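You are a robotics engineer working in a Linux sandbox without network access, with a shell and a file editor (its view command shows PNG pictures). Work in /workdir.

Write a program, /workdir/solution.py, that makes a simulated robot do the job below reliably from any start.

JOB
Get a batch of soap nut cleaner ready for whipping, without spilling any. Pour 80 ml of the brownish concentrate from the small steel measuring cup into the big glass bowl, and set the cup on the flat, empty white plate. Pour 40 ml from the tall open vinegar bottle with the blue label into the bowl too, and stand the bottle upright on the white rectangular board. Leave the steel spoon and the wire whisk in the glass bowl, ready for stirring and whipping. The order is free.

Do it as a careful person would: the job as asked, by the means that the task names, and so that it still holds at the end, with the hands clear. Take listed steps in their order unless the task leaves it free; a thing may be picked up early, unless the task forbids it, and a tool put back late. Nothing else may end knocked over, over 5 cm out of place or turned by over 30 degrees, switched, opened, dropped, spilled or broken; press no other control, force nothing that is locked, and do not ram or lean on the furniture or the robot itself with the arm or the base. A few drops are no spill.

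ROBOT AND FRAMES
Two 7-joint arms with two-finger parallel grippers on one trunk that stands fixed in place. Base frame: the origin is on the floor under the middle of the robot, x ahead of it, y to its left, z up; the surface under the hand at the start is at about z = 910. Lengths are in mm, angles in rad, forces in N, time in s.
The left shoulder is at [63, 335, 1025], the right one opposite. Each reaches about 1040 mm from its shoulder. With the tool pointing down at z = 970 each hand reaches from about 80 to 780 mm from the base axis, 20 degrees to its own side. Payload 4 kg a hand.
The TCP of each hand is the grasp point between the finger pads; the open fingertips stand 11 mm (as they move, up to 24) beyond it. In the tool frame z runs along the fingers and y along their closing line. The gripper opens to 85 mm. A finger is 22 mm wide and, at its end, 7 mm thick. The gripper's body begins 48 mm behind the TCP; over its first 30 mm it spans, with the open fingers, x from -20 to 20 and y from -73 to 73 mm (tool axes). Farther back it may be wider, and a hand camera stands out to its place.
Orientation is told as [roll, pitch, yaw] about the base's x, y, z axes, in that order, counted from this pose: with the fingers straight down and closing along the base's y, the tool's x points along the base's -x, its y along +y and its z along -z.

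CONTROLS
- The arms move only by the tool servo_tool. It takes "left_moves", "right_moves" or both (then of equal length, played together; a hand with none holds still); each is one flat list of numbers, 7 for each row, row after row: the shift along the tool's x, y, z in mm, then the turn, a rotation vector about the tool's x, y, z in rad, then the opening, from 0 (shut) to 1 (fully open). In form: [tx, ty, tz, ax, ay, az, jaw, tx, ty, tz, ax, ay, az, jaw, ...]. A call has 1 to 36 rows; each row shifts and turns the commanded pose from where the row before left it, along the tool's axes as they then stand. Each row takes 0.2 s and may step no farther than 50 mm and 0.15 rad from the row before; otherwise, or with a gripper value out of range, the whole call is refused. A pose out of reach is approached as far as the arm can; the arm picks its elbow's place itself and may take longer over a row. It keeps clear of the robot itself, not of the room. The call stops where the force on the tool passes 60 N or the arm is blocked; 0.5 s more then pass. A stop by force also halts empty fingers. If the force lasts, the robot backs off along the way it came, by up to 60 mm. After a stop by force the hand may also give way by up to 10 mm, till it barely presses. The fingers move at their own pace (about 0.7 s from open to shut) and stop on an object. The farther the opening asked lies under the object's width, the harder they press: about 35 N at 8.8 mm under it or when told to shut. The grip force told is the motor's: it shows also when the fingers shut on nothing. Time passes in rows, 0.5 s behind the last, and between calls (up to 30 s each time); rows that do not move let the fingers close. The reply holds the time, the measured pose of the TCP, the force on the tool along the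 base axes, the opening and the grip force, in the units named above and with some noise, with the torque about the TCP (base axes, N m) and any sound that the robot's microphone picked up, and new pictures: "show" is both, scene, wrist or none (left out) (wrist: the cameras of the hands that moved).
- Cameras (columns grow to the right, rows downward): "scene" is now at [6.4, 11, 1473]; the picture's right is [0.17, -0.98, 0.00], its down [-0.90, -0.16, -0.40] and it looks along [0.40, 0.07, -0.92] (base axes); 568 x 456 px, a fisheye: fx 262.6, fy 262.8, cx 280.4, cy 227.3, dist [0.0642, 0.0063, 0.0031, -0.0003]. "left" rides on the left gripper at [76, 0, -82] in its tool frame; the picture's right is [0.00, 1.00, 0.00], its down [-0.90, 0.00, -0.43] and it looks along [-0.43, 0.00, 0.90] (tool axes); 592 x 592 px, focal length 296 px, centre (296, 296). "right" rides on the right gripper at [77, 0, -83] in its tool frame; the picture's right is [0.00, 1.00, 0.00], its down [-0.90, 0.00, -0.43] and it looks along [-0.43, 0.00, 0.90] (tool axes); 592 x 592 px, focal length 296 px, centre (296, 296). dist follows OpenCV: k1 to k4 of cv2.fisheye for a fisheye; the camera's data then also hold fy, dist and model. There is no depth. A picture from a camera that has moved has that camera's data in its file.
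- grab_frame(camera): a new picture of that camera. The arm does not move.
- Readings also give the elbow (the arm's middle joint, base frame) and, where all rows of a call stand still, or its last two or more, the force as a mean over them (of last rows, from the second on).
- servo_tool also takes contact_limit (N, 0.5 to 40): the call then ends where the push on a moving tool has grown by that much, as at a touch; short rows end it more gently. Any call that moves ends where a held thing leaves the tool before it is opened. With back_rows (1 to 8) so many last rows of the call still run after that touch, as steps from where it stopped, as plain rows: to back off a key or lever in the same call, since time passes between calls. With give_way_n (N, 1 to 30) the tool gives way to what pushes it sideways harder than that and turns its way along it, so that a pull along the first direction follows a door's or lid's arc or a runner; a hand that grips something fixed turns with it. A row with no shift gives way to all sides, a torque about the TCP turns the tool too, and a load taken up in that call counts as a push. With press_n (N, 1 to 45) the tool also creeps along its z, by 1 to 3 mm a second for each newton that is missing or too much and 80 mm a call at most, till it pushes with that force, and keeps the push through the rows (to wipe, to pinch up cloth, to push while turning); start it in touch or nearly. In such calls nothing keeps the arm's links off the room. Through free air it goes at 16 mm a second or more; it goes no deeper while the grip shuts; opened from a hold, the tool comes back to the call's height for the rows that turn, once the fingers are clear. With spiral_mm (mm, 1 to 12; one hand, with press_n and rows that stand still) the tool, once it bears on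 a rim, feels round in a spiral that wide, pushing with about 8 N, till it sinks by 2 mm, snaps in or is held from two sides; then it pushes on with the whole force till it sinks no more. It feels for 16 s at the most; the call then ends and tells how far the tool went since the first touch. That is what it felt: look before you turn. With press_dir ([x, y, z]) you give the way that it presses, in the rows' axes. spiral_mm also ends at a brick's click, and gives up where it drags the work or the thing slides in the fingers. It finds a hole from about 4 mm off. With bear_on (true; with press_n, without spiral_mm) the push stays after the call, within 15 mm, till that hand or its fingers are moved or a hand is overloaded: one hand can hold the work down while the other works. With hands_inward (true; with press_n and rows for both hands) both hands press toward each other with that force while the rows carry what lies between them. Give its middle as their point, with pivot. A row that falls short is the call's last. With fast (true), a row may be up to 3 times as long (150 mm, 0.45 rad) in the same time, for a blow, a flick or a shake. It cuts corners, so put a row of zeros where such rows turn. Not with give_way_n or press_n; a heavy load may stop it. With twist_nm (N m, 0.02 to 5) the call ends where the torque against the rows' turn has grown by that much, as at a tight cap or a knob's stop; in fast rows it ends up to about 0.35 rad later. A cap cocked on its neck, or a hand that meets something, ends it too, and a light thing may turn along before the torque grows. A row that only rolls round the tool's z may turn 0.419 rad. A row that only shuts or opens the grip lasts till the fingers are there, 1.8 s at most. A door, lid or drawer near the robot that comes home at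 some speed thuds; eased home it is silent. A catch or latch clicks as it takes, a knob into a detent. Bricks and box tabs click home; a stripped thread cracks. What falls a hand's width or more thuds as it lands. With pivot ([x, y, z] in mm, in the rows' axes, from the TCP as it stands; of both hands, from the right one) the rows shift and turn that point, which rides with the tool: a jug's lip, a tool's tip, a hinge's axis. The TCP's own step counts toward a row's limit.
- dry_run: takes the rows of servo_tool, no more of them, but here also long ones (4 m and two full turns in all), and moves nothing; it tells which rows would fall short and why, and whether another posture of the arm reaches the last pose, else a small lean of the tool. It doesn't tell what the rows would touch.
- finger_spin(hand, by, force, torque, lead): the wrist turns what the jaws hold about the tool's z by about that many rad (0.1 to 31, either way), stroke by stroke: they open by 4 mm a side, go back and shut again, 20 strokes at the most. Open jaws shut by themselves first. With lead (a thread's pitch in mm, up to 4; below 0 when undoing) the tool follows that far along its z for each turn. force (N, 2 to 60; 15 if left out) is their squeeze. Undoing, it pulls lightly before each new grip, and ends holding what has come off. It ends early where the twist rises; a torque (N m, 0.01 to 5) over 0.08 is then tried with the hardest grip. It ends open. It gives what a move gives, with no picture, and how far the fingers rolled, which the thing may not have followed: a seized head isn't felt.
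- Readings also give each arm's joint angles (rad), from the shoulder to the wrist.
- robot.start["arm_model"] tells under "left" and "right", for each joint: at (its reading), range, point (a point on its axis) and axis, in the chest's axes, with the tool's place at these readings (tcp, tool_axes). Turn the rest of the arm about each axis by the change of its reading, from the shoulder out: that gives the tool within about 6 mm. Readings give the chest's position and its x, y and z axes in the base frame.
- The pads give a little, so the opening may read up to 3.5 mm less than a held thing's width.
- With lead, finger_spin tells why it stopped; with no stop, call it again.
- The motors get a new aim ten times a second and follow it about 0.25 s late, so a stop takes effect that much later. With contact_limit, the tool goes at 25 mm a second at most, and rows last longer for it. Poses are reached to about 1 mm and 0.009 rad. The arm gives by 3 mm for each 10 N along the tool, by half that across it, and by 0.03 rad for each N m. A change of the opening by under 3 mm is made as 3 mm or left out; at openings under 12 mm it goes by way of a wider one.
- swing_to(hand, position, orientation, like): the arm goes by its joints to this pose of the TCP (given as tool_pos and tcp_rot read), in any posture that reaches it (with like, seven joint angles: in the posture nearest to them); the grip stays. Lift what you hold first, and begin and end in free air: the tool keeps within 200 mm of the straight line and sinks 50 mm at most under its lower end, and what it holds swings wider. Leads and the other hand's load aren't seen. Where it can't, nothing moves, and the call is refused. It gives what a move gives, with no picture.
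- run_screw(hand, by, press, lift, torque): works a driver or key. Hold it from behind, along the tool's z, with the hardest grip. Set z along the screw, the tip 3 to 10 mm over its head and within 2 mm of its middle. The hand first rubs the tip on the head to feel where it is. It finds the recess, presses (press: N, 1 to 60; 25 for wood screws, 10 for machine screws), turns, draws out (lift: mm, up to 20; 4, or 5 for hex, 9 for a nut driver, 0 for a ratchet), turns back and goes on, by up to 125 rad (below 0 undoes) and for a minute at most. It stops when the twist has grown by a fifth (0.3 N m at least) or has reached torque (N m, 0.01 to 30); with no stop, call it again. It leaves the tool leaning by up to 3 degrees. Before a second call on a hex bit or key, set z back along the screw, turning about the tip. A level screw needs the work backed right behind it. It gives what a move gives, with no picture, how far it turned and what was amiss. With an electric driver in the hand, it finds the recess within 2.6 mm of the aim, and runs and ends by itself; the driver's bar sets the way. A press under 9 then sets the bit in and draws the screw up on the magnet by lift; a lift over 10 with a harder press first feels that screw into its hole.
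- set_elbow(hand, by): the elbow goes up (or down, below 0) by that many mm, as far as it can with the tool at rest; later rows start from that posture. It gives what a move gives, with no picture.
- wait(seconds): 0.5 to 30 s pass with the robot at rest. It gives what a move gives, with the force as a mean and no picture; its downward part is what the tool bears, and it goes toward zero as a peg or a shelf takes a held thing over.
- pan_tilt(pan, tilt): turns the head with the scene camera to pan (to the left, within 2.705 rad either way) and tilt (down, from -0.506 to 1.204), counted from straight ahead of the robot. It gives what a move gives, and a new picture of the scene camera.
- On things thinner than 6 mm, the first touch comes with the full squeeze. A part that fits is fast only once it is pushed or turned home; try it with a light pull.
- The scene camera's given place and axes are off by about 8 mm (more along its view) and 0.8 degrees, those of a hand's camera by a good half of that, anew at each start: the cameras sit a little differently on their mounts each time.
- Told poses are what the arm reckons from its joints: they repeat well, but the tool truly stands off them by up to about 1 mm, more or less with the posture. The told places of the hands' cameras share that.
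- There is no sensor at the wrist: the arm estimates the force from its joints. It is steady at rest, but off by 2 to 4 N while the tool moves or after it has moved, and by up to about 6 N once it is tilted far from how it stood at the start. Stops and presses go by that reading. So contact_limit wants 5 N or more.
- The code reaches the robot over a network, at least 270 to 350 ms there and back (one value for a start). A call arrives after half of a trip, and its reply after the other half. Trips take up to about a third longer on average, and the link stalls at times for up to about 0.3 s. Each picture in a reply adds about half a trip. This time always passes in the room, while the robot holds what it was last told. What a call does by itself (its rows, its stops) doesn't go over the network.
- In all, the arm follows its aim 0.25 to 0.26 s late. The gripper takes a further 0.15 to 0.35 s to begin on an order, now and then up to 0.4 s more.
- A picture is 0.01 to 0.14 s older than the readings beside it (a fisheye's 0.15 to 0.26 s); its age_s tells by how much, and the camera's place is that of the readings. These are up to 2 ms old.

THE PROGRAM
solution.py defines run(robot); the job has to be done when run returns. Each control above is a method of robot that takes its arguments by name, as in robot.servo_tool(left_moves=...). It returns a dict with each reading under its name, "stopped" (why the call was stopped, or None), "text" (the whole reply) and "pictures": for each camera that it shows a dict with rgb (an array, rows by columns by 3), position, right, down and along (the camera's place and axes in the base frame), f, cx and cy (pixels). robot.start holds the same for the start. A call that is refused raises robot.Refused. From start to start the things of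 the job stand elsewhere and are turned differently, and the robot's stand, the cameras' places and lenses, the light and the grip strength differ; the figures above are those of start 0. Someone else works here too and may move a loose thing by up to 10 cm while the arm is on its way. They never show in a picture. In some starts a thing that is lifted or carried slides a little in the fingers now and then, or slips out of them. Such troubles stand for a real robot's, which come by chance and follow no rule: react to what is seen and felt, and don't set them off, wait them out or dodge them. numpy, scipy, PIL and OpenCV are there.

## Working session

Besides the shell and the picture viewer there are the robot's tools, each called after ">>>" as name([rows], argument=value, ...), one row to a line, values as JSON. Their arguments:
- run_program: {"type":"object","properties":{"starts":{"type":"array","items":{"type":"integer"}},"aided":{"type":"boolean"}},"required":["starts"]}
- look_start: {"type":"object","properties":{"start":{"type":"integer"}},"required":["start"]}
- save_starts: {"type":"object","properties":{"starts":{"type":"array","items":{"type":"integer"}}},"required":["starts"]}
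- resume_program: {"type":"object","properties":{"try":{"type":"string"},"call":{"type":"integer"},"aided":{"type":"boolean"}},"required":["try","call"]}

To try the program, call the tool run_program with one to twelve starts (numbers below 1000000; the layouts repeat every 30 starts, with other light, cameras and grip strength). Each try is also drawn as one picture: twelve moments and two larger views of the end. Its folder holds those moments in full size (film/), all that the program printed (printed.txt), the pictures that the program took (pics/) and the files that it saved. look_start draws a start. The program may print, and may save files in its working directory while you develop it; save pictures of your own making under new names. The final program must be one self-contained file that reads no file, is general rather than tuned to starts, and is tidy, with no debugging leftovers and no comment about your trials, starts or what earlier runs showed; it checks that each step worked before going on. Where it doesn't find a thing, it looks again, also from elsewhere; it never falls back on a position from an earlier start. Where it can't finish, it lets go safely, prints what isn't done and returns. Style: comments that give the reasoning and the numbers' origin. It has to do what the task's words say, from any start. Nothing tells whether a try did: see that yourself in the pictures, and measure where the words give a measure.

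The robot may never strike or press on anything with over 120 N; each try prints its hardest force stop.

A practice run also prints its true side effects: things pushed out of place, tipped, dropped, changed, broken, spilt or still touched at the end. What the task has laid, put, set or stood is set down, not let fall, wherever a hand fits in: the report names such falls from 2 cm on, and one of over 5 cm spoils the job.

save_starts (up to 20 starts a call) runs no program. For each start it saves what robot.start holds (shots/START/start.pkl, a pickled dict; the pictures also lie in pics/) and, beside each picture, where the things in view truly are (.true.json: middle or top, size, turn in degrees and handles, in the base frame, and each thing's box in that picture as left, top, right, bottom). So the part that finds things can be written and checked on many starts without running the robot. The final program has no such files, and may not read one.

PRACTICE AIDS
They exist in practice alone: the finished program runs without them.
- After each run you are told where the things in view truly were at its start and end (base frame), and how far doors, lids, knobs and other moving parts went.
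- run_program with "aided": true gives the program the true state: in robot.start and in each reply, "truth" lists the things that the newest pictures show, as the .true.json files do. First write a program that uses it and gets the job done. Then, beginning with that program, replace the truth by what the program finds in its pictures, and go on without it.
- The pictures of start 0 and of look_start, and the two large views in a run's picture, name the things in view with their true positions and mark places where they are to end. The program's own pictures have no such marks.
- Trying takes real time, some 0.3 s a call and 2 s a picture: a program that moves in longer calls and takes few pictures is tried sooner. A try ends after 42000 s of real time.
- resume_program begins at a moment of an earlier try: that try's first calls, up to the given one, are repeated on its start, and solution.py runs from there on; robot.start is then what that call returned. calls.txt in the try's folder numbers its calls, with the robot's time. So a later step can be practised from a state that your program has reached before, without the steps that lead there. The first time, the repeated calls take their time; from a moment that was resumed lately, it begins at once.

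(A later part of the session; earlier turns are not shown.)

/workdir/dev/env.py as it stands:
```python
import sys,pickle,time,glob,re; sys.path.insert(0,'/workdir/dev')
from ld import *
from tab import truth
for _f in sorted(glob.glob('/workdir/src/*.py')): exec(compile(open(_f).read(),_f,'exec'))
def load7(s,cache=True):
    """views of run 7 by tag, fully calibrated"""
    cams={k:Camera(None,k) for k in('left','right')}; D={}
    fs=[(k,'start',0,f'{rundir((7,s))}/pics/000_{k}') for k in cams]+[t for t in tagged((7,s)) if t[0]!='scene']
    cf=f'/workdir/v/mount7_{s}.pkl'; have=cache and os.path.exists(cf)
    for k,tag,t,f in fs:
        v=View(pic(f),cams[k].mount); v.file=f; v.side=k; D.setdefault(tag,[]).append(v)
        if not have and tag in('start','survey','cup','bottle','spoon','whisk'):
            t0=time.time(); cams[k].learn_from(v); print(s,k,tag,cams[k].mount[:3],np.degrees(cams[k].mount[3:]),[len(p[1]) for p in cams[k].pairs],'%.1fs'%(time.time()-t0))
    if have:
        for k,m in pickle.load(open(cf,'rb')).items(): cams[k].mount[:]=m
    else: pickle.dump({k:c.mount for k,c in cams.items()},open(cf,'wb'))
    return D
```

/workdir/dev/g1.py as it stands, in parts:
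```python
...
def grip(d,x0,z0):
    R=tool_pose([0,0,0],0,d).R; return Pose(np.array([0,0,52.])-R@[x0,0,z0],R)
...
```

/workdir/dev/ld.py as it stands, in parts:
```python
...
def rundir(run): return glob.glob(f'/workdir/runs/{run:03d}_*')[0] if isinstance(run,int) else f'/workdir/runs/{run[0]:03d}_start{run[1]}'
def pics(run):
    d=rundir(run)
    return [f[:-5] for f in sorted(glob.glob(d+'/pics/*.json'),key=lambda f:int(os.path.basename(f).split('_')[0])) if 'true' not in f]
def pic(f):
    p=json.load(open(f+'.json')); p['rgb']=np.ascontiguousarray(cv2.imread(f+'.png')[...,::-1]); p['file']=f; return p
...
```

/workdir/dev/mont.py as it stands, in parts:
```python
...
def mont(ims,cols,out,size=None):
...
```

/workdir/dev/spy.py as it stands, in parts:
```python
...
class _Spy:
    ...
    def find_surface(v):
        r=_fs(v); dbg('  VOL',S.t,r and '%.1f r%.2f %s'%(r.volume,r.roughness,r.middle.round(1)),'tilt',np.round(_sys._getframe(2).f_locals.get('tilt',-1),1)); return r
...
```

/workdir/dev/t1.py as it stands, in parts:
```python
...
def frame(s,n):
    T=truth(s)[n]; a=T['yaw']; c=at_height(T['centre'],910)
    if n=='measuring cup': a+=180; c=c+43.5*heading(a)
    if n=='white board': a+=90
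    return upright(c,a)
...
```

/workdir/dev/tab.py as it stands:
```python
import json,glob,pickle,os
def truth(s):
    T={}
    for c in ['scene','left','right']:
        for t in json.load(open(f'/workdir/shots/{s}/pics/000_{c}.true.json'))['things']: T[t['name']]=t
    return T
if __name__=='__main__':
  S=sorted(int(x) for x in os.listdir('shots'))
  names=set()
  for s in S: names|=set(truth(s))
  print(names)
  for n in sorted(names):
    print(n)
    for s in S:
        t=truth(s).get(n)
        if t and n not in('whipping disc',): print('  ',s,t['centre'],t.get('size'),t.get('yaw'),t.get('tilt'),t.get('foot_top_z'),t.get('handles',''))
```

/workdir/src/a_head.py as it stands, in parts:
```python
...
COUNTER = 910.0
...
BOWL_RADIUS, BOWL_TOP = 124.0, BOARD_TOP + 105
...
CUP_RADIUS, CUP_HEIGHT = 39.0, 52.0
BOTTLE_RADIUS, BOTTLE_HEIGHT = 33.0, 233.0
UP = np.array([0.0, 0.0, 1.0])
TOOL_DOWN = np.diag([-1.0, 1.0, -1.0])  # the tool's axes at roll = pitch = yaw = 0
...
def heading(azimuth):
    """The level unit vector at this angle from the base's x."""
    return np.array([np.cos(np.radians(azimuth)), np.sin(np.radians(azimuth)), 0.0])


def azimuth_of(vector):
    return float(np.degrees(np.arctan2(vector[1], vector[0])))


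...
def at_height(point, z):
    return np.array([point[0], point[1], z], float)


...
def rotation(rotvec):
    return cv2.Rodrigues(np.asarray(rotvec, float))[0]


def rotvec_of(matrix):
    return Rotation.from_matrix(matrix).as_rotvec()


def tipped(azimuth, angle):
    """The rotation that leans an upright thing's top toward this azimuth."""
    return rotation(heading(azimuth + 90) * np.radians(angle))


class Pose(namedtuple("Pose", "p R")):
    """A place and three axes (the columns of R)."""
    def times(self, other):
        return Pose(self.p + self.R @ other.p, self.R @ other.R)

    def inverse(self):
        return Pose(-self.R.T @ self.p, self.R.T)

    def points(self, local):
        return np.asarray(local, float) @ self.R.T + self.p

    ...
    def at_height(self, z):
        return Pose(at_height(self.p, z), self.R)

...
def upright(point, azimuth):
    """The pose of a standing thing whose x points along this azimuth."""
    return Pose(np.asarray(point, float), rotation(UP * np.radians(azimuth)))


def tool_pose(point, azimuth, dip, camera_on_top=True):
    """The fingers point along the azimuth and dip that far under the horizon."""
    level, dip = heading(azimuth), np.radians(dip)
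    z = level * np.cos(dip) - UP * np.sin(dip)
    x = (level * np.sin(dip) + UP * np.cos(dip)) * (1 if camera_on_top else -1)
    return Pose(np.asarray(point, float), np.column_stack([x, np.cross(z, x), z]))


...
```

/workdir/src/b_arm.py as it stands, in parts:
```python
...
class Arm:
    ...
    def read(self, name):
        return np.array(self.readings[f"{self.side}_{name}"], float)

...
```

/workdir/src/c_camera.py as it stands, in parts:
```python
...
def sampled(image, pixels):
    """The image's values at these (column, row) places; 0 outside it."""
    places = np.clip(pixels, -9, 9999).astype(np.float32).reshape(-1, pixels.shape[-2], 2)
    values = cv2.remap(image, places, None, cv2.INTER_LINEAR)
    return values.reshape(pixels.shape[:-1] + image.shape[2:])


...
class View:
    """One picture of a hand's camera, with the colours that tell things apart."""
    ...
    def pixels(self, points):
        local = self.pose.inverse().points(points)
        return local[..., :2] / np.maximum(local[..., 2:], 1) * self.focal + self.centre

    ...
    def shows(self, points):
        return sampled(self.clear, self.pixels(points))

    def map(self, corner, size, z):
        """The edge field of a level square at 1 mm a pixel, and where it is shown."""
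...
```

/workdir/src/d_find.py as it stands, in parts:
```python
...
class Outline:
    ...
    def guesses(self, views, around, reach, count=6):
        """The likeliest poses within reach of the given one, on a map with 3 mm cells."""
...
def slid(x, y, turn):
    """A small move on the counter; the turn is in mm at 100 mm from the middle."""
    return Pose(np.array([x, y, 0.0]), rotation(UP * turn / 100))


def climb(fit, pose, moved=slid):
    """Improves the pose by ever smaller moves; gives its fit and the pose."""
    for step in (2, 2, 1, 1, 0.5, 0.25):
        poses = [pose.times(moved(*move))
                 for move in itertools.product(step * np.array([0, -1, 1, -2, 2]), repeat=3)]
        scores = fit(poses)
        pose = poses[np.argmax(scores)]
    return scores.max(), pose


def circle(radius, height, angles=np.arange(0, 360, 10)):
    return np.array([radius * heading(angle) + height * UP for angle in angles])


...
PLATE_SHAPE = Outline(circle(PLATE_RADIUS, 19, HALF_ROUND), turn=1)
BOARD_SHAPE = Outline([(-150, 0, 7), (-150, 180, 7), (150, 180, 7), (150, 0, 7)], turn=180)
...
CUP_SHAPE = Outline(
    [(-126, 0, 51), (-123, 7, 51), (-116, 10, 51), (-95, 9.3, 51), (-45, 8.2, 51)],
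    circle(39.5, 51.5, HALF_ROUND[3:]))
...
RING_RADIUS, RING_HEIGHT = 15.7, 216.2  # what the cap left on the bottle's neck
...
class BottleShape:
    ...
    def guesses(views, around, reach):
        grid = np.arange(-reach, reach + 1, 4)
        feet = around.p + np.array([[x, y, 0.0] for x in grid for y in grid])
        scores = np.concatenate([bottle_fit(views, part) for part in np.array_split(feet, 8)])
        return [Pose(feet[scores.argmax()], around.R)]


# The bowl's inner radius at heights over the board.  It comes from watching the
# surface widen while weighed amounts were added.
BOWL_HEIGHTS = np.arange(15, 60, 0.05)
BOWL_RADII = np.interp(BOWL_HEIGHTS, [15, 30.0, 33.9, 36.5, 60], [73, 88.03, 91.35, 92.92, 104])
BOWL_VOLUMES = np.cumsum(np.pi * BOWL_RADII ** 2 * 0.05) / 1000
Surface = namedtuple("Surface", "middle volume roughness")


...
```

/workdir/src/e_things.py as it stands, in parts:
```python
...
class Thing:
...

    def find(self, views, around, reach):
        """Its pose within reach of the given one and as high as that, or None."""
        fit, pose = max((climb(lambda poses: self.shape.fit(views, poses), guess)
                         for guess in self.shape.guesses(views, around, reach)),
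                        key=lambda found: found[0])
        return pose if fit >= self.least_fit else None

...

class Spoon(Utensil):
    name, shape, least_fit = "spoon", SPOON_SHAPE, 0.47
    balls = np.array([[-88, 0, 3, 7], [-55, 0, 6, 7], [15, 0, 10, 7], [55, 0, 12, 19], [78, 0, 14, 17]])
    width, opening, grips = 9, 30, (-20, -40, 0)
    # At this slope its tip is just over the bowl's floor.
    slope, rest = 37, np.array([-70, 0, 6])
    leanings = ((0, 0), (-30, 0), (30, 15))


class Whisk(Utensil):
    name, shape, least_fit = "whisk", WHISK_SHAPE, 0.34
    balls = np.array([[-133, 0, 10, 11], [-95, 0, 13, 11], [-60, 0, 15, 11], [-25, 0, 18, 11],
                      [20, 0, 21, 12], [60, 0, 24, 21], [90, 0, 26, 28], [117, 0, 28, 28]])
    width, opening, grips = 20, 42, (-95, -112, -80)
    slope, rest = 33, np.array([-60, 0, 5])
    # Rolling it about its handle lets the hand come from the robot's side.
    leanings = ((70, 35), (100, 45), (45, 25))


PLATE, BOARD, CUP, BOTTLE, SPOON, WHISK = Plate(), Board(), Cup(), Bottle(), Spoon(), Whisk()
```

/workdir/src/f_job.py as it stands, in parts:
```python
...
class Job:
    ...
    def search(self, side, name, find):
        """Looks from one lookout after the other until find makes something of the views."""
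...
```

View /workdir/v/a.png

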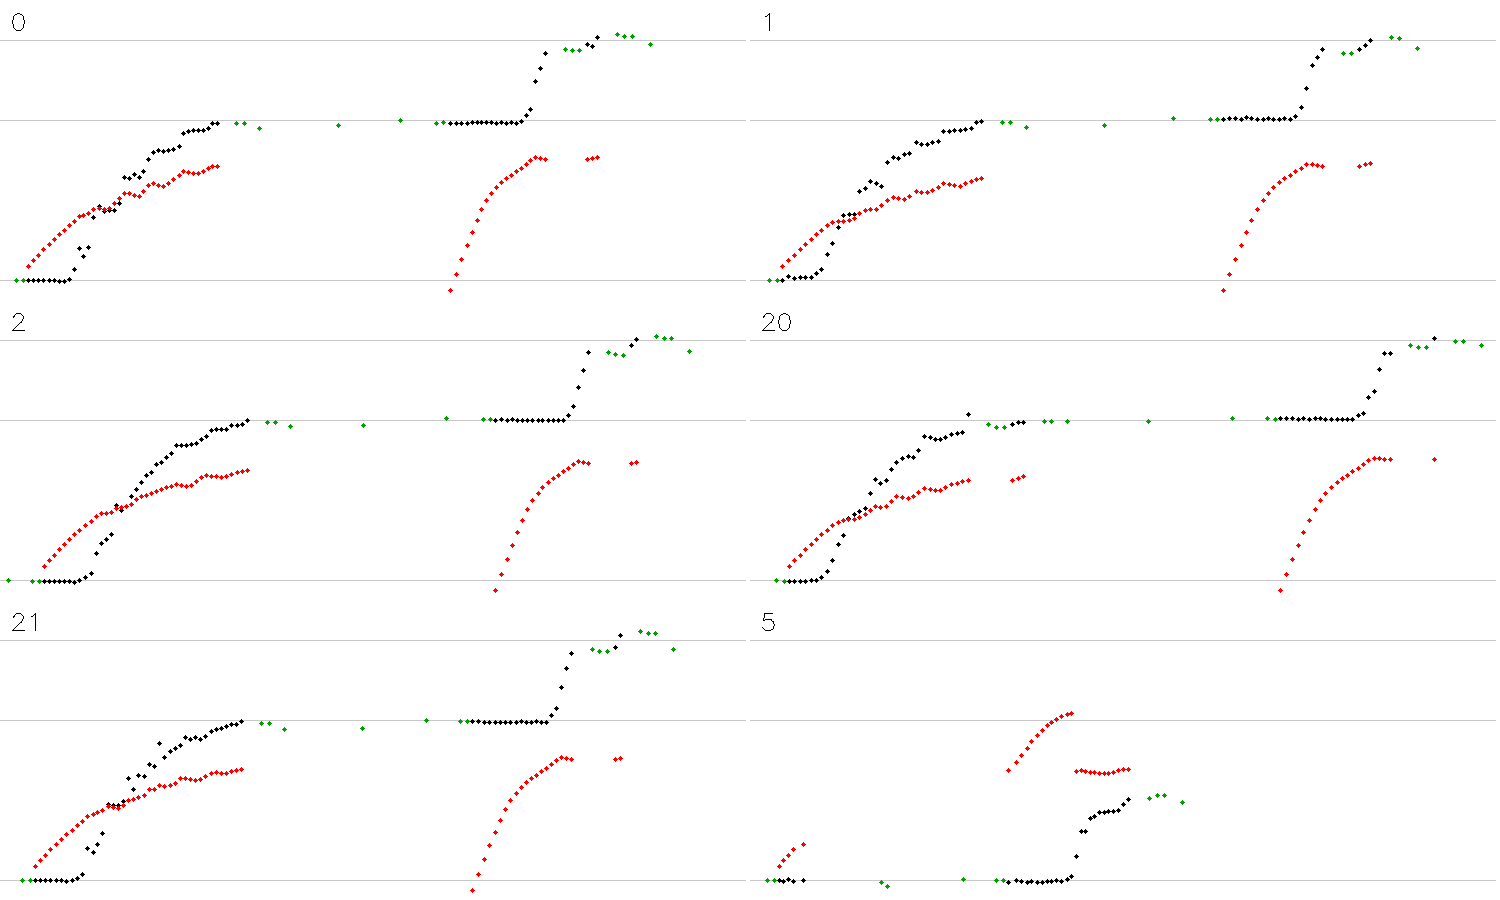

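```bash
cd /workdir && grep -h REFUSED runs/008_*/log.txt | cut -c1-250 | sort | uniq -c; grep -n -i -A14 "def weigh" dev/e3.py | cut -c1-200; grep -n -i "scale\|SC=" dev/e3.py | cut -c1-200 | head; cat >> dev/env.py <<'E'
def mounts(run):
    M={}
    for l in open(rundir(run)+'/log.txt'):
        if 'MOUNT' in l: M[l.split()[1]]=np.array(eval(l[l.index('['):l.index(']')+1]))
    return M
def views(run,pat):
    """views whose log line matches the pattern"""
    M=mounts(run); P=pics(run); out=[]
    for l in open(rundir(run)+'/log.txt'):
        m=re.search(r'grab_frame (\w+) PIC (\d+)',l)
        if m and re.search(pat,l):
            v=View(pic(P[int(m.group(2))]),M[m.group(1)]); v.file=P[int(m.group(2))]+'.png'; v.call=int(l.split()[1]); out.append(v)
    return out
E
python - <<'E'
exec(open('dev/env.py').read())
for s in (0,1,2,5,8,11,20,21):
    v=views((8,s),'survey')[0]; b=truth(s)['glass bowl']['centre']
    ys=np.arange(-600,-900,-10); G=np.array([[[x,y,COUNTER] for x in range(280,480,5)] for y in ys])
    sh=sampled(v.granite,v.pixels(G)).mean(axis=1)
    print(s,b[1],''.join(str(int(x*9.99)) for x in sh),ys[sh>.25].min()-b[1],ys[v.shows(G).mean(axis=1)>.5].min())
E
grep -h "SEE.* cup" runs/008_*/log.txt | awk '$NF<11' | cut -c7-110 | grep -v "pic 6"
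```

```text
20:    def weigh(P,gap):
21-        R.move(P.shifted(UP*20),step=25); print(R.try_move(P,step=3,contact_limit=7)); st('down'); P=R.pose
22-        R.set_gap(gap); snap('scene','scale'); snap('right','scale',['measuring cup','vinegar bottle'])
23-        if gap>80: R.move(P.shifted(-P.R[:,2]*90)); snap('right','scale'); R.move(P,step=20)
24-        else: R.move(P.shifted([-30,-40,50]).shifted([30,40,0]),P.shifted([-30,-40,50])); snap('right','scale'); R.move(P.shifted(UP*50),P,step=20)
25-        R.set_gap(0); st('regrip')
26-    W=camera_pose(at_height(bowl,1195)-130*heading(-70),-70,47)
27-    H=W.at_height(1238).shifted(-100*heading(-20)); Lf.swing(H,Lf.model.posture(H,30)); snap('left','cal')
28-    Lf.move(camera_pose(at_height(bowl,1300)+[-30,10,0],-20,62)); snap('left','cal')
29-    Lf.move(W); snap('left','watch')
30-    G=upright(c,90).times(CUPG); H=G.at_height(1238); R.swing(H,R.model.posture(H,35)); st('swung')
31-    R.set_gap(45); R.move(G.shifted(UP*50)); snap('right','cup')
32-    print(robot.dry_run(right_moves=[float(v) for r in R.rows(R.aim,[G],40,.1) for v in r]))
33-    print(robot.dry_run(right_moves=[float(v) for r in R.rows(R.aim,[G.shifted([900,0,0])],45,.1) for v in r]))
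34-    R.move(G,step=15); R.set_gap(0); st('grip'); snap('right','held',['measuring cup'])
16:    scale=at_height(bowl,922)+[-45,-718,0]
22:        R.set_gap(gap); snap('scene','scale'); snap('right','scale',['measuring cup','vinegar bottle'])
23:        if gap>80: R.move(P.shifted(-P.R[:,2]*90)); snap('right','scale'); R.move(P,step=20)
24:        else: R.move(P.shifted([-30,-40,50]).shifted([30,40,0]),P.shifted([-30,-40,50])); snap('right','scale'); R.move(P.shifted(UP*50),P,step=20)
36:    S=upright(scale,0).times(CUPG)
51:    S=upright(scale,-20).times(BG); V=upright(at_height(bowl,1040)+[0,-330,0],25).times(BG)
0 100.0 999999999999999942222222100000 -860.0 -840
1 100.0 877777787778999931111111100000 -860.0 -840
2 150.0 999999999992000000000000000000 -860.0 -850
5 100.0 877777787778999922222222210000 -860.0 -850
8 50.0 999999999999999999999501100000 -860.0 -850
11 100.0 999999999999999911111111110000 -850.0 -850
20 50.0 888888887777888889999522220000 -900.0 -850
21 50.0 444556877877877889999211100000 -850.0 -840
find cup ok fit 0.71 other 0.62 [350.5 -98.7 910. ] 89.7 err -0.2 -0.5 -0.3 pic 8
confirm cup ok fit 0.77 other 0.00 [350.8 -98.7 910. ] 89.7 err -0.2 -0.8 -0.3 pic 9
confirm cup ok fit 0.78 other 0.00 [350.2 -99.  910. ] 89.7 err -0.5 -0.2 -0.3 pic 10
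find cup ok fit 0.74 other 0.61 [300.8 -98.5 910. ] 89.7 err 0.0 -0.8 -0.3 pic 8
confirm cup ok fit 0.74 other 0.00 [301.3 -99.2 910. ] 89.4 err -0.7 -1.3 -0.6 pic 9
confirm cup ok fit 0.76 other 0.00 [301.  -99.2 910. ] 89.4 err -0.7 -1.0 -0.6 pic 10
find cup ok fit 0.73 other 0.62 [401. -98. 910.] 89.3 err 0.5 -1.0 -0.7 pic 8
confirm cup ok fit 0.78 other 0.00 [400.7 -98.2 910. ] 89.3 err 0.3 -0.7 -0.7 pic 9
confirm cup ok fit 0.78 other 0.00 [400.7 -98.2 910. ] 89.1 err 0.3 -0.7 -0.9 pic 10
find cup ok fit 0.70 other 0.61 [400.5 -49.  910. ] 89.4 err -0.5 -0.5 -0.6 pic 8
confirm cup ok fit 0.76 other 0.00 [400.3 -49.  910. ] 89.6 err -0.5 -0.3 -0.4 pic 9
confirm cup ok fit 0.74 other 0.00 [400.3 -49.2 910. ] 89.6 err -0.7 -0.3 -0.4 pic 10
find cup ok fit 0.71 other 0.64 [ 301.5 -150.8  910. ] 89.0 err -2.3 -1.5 -1.0 pic 8
confirm cup ok fit 0.75 other 0.00 [ 301.  -149.5  910. ] 89.3 err -1.0 -1.0 -0.7 pic 9
confirm cup ok fit 0.76 other 0.00 [ 300.7 -149.5  910. ] 89.3 err -1.0 -0.7 -0.7 pic 10
find cup ok fit 0.69 other 0.63 [ 301.2 -149.2  910. ] 89.6 err -0.7 -1.2 -0.4 pic 8
confirm cup ok fit 0.75 other 0.00 [ 301.2 -149.2  910. ] 89.6 err -0.7 -1.2 -0.4 pic 9
confirm cup ok fit 0.73 other 0.00 [ 301.3 -149.   910. ] 89.3 err -0.5 -1.3 -0.7 pic 10
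find cup ok fit 0.67 other 0.61 [300.3 -98.7 910. ] 89.0 err -0.2 -0.3 -1.0 pic 8
confirm cup ok fit 0.74 other 0.00 [299.7 -99.5 910. ] 89.3 err -1.0 0.3 -0.7 pic 9
confirm cup ok fit 0.71 other 0.00 [299.5 -98.7 910. ] 89.4 err -0.2 0.5 -0.6 pic 10
find cup ok fit 0.68 other 0.62 [ 351.2 -150.2  910. ] 88.9 err -1.7 -1.2 -1.1 pic 8
confirm cup ok fit 0.75 other 0.00 [ 350.7 -150.5  910. ] 89.4 err -2.0 -0.7 -0.6 pic 9
confirm cup ok fit 0.74 other 0.00 [ 350.5 -150.2  910. ] 89.3 err -1.7 -0.5 -0.7 pic 10
```

```bash
cd /workdir && python - <<'E'
import re
def sub(f,a,b):
    s=open(f).read(); assert s.count(a)==1,(f,a,s.count(a)); open(f,'w').write(s.replace(a,b))
sub('src/d_find.py','''        return [Pose(feet[scores.argmax()], around.R)]
''','''        return [Pose(feet[scores.argmax()], around.R)]


def find_wall(view):
    """The y of the wall on the right, which is where the granite ends."""
    across = np.arange(-400, -1000, -10)
    grid = np.array([[[x, y, COUNTER] for x in range(280, 480, 5)] for y in across])
    granite = sampled(view.granite, view.pixels(grid)).mean(axis=1) > 0.35
    return min(across[granite], default=-700)
''')
s=open('src/e_things.py').read()
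a=s.index('    def find(self'); b=s.index('class Spoon')
s=s[:a]+'''    def find(self, views, around, reach, whole=True):
        """Its pose within reach of the given one and as high as that, or None."""
        fit, pose = max((climb(lambda poses: self.shape.fit(views, poses, whole), guess)
                         for guess in self.shape.guesses(views, around, reach)),
                        key=lambda found: found[0])
        return pose if fit >= self.least_fit * (1 if whole else 0.7) else None

    def find_anywhere(self, views):
        return self.find(views, upright(at_height(self.area, COUNTER), 0), 330)

    def confirm(self, view, pose):
        """Its pose if the view, which may show only a part, has it about there; else None."""
        fit, pose = climb(lambda poses: self.shape.fit([view], poses, whole=False), pose)
        return pose if fit >= 0.8 * self.least_fit else None


class Plate(Thing):
    name, shape = "plate", PLATE_SHAPE
    floor = 6.0  # how high its flat middle is


class Board(Thing):
    name, shape, side, area, least_fit = "board", BOARD_SHAPE, "left", (600, 100), 0.4


class Vessel(Thing):
    """A thing to pour from."""

    amount = lip_radius = height = first_tilt = dip = None
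    # The TCP's (forward, up) from its foot: to look from, close by, and gripping.
    stations = ()
    # By tilt: the lip's height over the bowl's rim, how far the lip is past the
    # bowl's middle, and the most to tilt between two readings.
    course = None
    # The azimuth to pour toward, and how far that is left of where the fingers point.
    ways = ()
    # Where the fingers may point when it is set down.
    headings = ()

    def approach(self, azimuth):
        """The tool's poses at the stations, in the vessel's frame."""
        return [tool_pose(forward * heading(azimuth) + up * UP, azimuth, self.dip)
                for forward, up in self.stations]

    def course_at(self, tilt):
        return [np.interp(tilt, self.course[:, 0], column) for column in self.course.T[1:]]

    def pouring(self, bowl, toward, aside, tilt):
        """Its pose when it leans toward an azimuth that lies aside of its own x."""
        height, overhang, _ = self.course_at(tilt)
        turn = tipped(toward, tilt) @ upright(bowl, toward - aside).R
        lip = at_height(bowl, BOWL_TOP + height) + overhang * heading(toward)
        return Pose(lip - turn @ (self.lip_radius * heading(aside) + self.height * UP), turn)

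    def grip_seen(self, view, tool, grip):
        """The tool's pose in its frame as the view has it; the given grip if it doesn't tell.

        Between two pads it can only slide, and pivot about their closing line.
        """
        slides = np.array(list(itertools.product((-2, 0, 2), range(-2, 37), range(-14, 15))))
        forward = heading(azimuth_of(grip.R[:, 2]))
        grips = [Pose(grip.p + ahead * forward + up * UP, grip.R @ rotation([0, np.radians(pivot), 0]))
                 for ahead, up, pivot in slides]
        fits = self.held_fit(view, [tool.times(other.inverse()) for other in grips])
        best = np.argmax(fits - np.abs(slides) @ [0.02, 0.002, 0.002])  # in doubt, the smaller slide
        return grips[best] if fits[best] > 0.35 else grip


class Cup(Vessel):
    name, shape, area, amount = "cup", CUP_SHAPE, (400, -150), 80
    balls = np.array([[*point, 12] for height in (10, 42)
                      for point in circle(28, height, range(0, 360, 45))]
                     + [[x, 0, 51, 10] for x in (-60, -90, -116)])
    # It is taken round its rim, as a full cup pivots in fingers that hold its handle.
    # The hand comes over the handle, just steeply enough for the palm to clear that.
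    width, opening, dip, stations = 78, 85, 38, ((-86, 116), (-26, 71), (4, 41))
    lip_radius, height = CUP_RADIUS, CUP_HEIGHT
    # Upright, its foot clears the bowl's rim; the lip then sinks, so that the stream is short.
    course = np.array([(0, 80, -30, 3), (12, 56, -22, 3), (30, 29, -18, 2.2), (45, 15, -16, 2.5),
                       (80, 12, -14, 4)])
    first_tilt = 12  # up to 190 of its 230 ml stay in at this
    # Further left than 50 degrees, the stream would wet a fingertip.
    ways = ((120, 45), (128, 45), (113, 45), (120, 50), (135, 48))
    headings = (50, 70, 30, 90, 10, 110, -20, -50, 135, -80)

    def approaches(self, place):
        return map(self.approach, (0, 22.5, -22.5))  # any further, a finger meets the handle

    def held_fit(self, view, poses):
        return self.shape.fit([view], poses, whole=False)


class Bottle(Vessel):
    name, shape, area, least_fit, amount = "bottle", BottleShape, (400, 100), 0.38, 40
    balls = np.array([[*point, 12] for point in circle(22, 10, range(0, 360, 60))]
                     + [[0, 0, z, BOTTLE_RADIUS] for z in (35, 60, 85, 110, 130)]
                     + [[0, 0, 165, 23], [0, 0, 195, 15], [0, 0, 220, 16]])
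    # It is taken just over its centre of mass, so that it does not pivot in the fingers.
    width, opening, dip, stations = 64, 85, 22, ((-135, 195), (-55, 145), (0, 100))
    lip_radius, height = 0, BOTTLE_HEIGHT
    # Its belly has to clear the rim.  A thin stream clings to the neck for some
    # 50 mm, so the mouth goes to the middle.  Lying flat, it gives 14 ml a degree.
    course = np.array([(0, 278, -150, 4), (30, 240, -75, 4), (45, 180, -45, 4), (60, 128, -20, 4),
                       (76, 86, 0, 3), (84, 65, 5, 1.3), (88, 56, 5, 0.7), (106, 30, 5, 0.7)])
    first_tilt = 60  # three quarters full, it would begin to run here
    ways = ((105, 48), (120, 55), (120, 45), (90, 45), (135, 55))
    headings = (65, 50, 80, 100, 20)

    def approaches(self, place):
        return [self.approach(azimuth - azimuth_of(place.R[:, 0])) for azimuth in (80, 100, 60, 120, 40)]

    @staticmethod
    def held_fit(view, poses):
        """How much bluer its ring is than the neck just under that."""
        marks = np.vstack([circle(RING_RADIUS, RING_HEIGHT + rise) for rise in (-1.5, 0, 1.5, -14)])
        blue = sampled(view.blue, view.pixels(np.array([pose.points(marks) for pose in poses])))
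        return blue.reshape(len(poses), 4, -1).mean(axis=2) @ [0.5, 0.5, 0.5, -1]


class Utensil(Thing):
    """A thing to lean in the bowl, head down and with its handle on the rim."""

    side, area = "left", (400, 300)
    grips = ()  # places along its handle
    leanings = ()  # the azimuth that its handle may point to, and its roll
    slope = rest = None  # how steeply it leans, and its point that lies on the rim

    def approaches(self, place):
        # Shut, the tips reach 24 mm past the TCP and stay 2 mm over the counter.
        for along, camera_on_top in itertools.product(self.grips, (False, True)):
            yield [tool_pose(point, 0, 90, camera_on_top)
                   for point in ([0, 0, 135], [along, 0, 62], [along, 0, 26])]

    def leaning(self, bowl, outward, roll, slope):
        """Its pose with the resting point on the rim at the outward azimuth."""
        turn = (tipped(outward + 180, slope) @ upright(bowl, outward + 180).R
                @ rotation([np.radians(roll), 0, 0]))
        return Pose(at_height(bowl, BOWL_TOP) + 113 * heading(outward) - turn @ self.rest, turn)


'''+s[b:]
s=s.replace("slope, rest = 37, np.array([-70, 0, 6])","slope, rest = 40, np.array([-66, 0, 0])")
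s=s.replace("slope, rest = 33, np.array([-60, 0, 5])","slope, rest = 33, np.array([-60, 0, 3])")
open('src/e_things.py','w').write(s)
sub('src/d_find.py','def climb(fit, pose, moved=slid):','def climb(fit, pose):')
sub('src/d_find.py','pose.times(moved(*move))','pose.times(slid(*move))')
E
cat > dev/t4.py <<'E'
exec(open('/workdir/dev/env.py').read())
def tool_of(v,s):
    st=pickle.load(open(f'shots/{s}/start.pkl','rb')); v0=View(st['pictures']['right'],np.zeros(6))
    T0=Pose(np.array(st['right_tool_pos']),Rotation.from_euler('xyz',st['right_tcp_rot']).as_matrix()@TOOL_DOWN)
    return v.told.times(v0.told.inverse().times(T0))
def show(V,v,T):
    G=V.approach(0)[-1]; t=time.time(); g=V.grip_seen(v,T,G)
    return '%s piv %.0f fit %.2f%s |'%((g.p-G.p)[::2],np.degrees(rotvec_of(G.R.T@g.R))[1],V.held_fit(v,[T.times(g.inverse())])[0],' same' if g is G else '')
for s in (1,5,8,11,20):
    M=mounts((8,s)); P=pics((9,s))
    print(s,*[show(CUP,v,tool_of(v,s)) for v in [View(pic(P[i]),M['right']) for i in (5,8)]])
for s in (0,1,2,20,21):
    vs=[views((8,s),'held_pose<pour')[1],views((8,s),'held_pose<set_down')[0]]
    print(s,*[show(BOTTLE,v,tool_of(v,s)) for v in vs])
E
time python dev/t4.py
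```

```text
1 [0. 0.] piv 2 fit 0.75 | [2. 0.] piv -4 fit 0.76 |
5 [ 2. -2.] piv -7 fit 0.80 | [ 2. -2.] piv -2 fit 0.79 |
8 [0. 0.] piv 5 fit 0.71 | [0. 2.] piv 11 fit 0.67 |
11 [ 0. -1.] piv -11 fit 0.70 | [0. 0.] piv -8 fit 0.62 |
20 [0. 1.] piv 3 fit 0.68 | [0. 9.] piv -5 fit 0.70 |
0 [0. 0.] piv 0 fit 0.00 same | [0. 0.] piv 0 fit 0.00 same |
1 [0. 0.] piv 0 fit 0.00 same | [0. 0.] piv 0 fit 0.00 same |
2 [0. 0.] piv 0 fit 0.00 same | [0. 0.] piv 0 fit 0.00 same |
20 [0. 0.] piv 0 fit 0.00 same | [0. 0.] piv 0 fit -0.01 same |
21 [0. 0.] piv 0 fit 0.00 same | [0. 0.] piv 0 fit 0.00 same |
real	0m5.339s
user	0m6.105s
sys	0m0.379s
```

```bash
cd /workdir && python - <<'E'
exec(open('/workdir/dev/env.py').read())
ims=[]
for s in (1,5,8,11,20):
    P=pics((9,s)); V=[View(pic(P[i]),np.zeros(6)) for i in (4,5,8)]
    print(s,[round(float(v.tan[280:510,160:430].mean()),3) for v in V]); ims+=[np.uint8(v.tan*255) for v in V]
for s in (0,1,2,20,21):
    vs=[views((8,s),'held_pose<pour')[1],views((8,s),'held_pose<set_down')[0]]
    print(s,[round(float(v.blue[:200,230:360].mean()),3) for v in vs])
def clutter(v,b):
    g=np.array([[[x,y,0] for x in range(-80,81)] for y in range(-80,81)]); m=np.hypot(g[...,0],g[...,1])<80
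    px=v.pixels(g+b); sh=sampled(v.clear,px)*m
    return round(float(((1-sampled(v.tan,px))*sh).sum()),0),round(float(sh.sum()/m.sum()),2)
ims=[]
for s in (0,1,2,20,21):
    b=at_height(truth(s)['glass bowl']['centre'],955)
    vs=views((8,s),'do_bottle grab')+views((8,s),r' do_utensil grab')+views((8,s),'surface<watch_bowl')[-1:]
    print(s,[(v.call,clutter(v,b),(lambda r:r and (r.middle-b).round().tolist())(find_surface(v))) for v in vs])
    if s in(0,2,20): ims+=[v.file for v in vs[1:]]
mont(ims,3,'v/a.png',(450,450))
E
```

```text
1 [0.653, 0.683, 0.622]
5 [0.662, 0.681, 0.642]
8 [0.643, 0.678, 0.614]
11 [0.576, 0.595, 0.547]
20 [0.599, 0.621, 0.58]
0 [0.0, 0.0]
1 [0.0, 0.0]
2 [0.002, 0.0]
20 [0.0, 0.0]
21 [0.0, 0.0]
0 [(205, (0.0, 1.0), [0.0, -1.0, -3.0]), (214, (8957.0, 1.0), None), (236, (1895.0, 0.77), None), (256, (3297.0, 0.45), None), (290, (2056.0, 1.0), [0.0, -1.0, -2.0])]
1 [(194, (0.0, 1.0), [-0.0, -2.0, -2.0]), (203, (9336.0, 1.0), None), (225, (562.0, 0.76), None), (259, (0.0, 0.0), [599.0, 411.0, -16.0]), (282, (1968.0, 1.0), [-0.0, -2.0, -2.0])]
2 [(206, (0.0, 1.0), [0.0, 2.0, -3.0]), (215, (10377.0, 1.0), None), (246, (994.0, 0.62), None), (266, (1931.0, 0.31), None), (272, (2622.0, 1.0), [0.0, 2.0, -2.0])]
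20 [(206, (0.0, 1.0), [-1.0, -1.0, -3.0]), (216, (9308.0, 1.0), None), (238, (479.0, 0.72), None), (258, (303.0, 0.1), None), (266, (1215.0, 1.0), [-2.0, -1.0, -3.0])]
21 [(206, (0.0, 1.0), [0.0, 0.0, -2.0]), (215, (10126.0, 1.0), None), (237, (543.0, 0.73), None), (266, (1965.0, 0.37), None), (289, (1733.0, 1.0), [0.0, 0.0, -2.0])]
```

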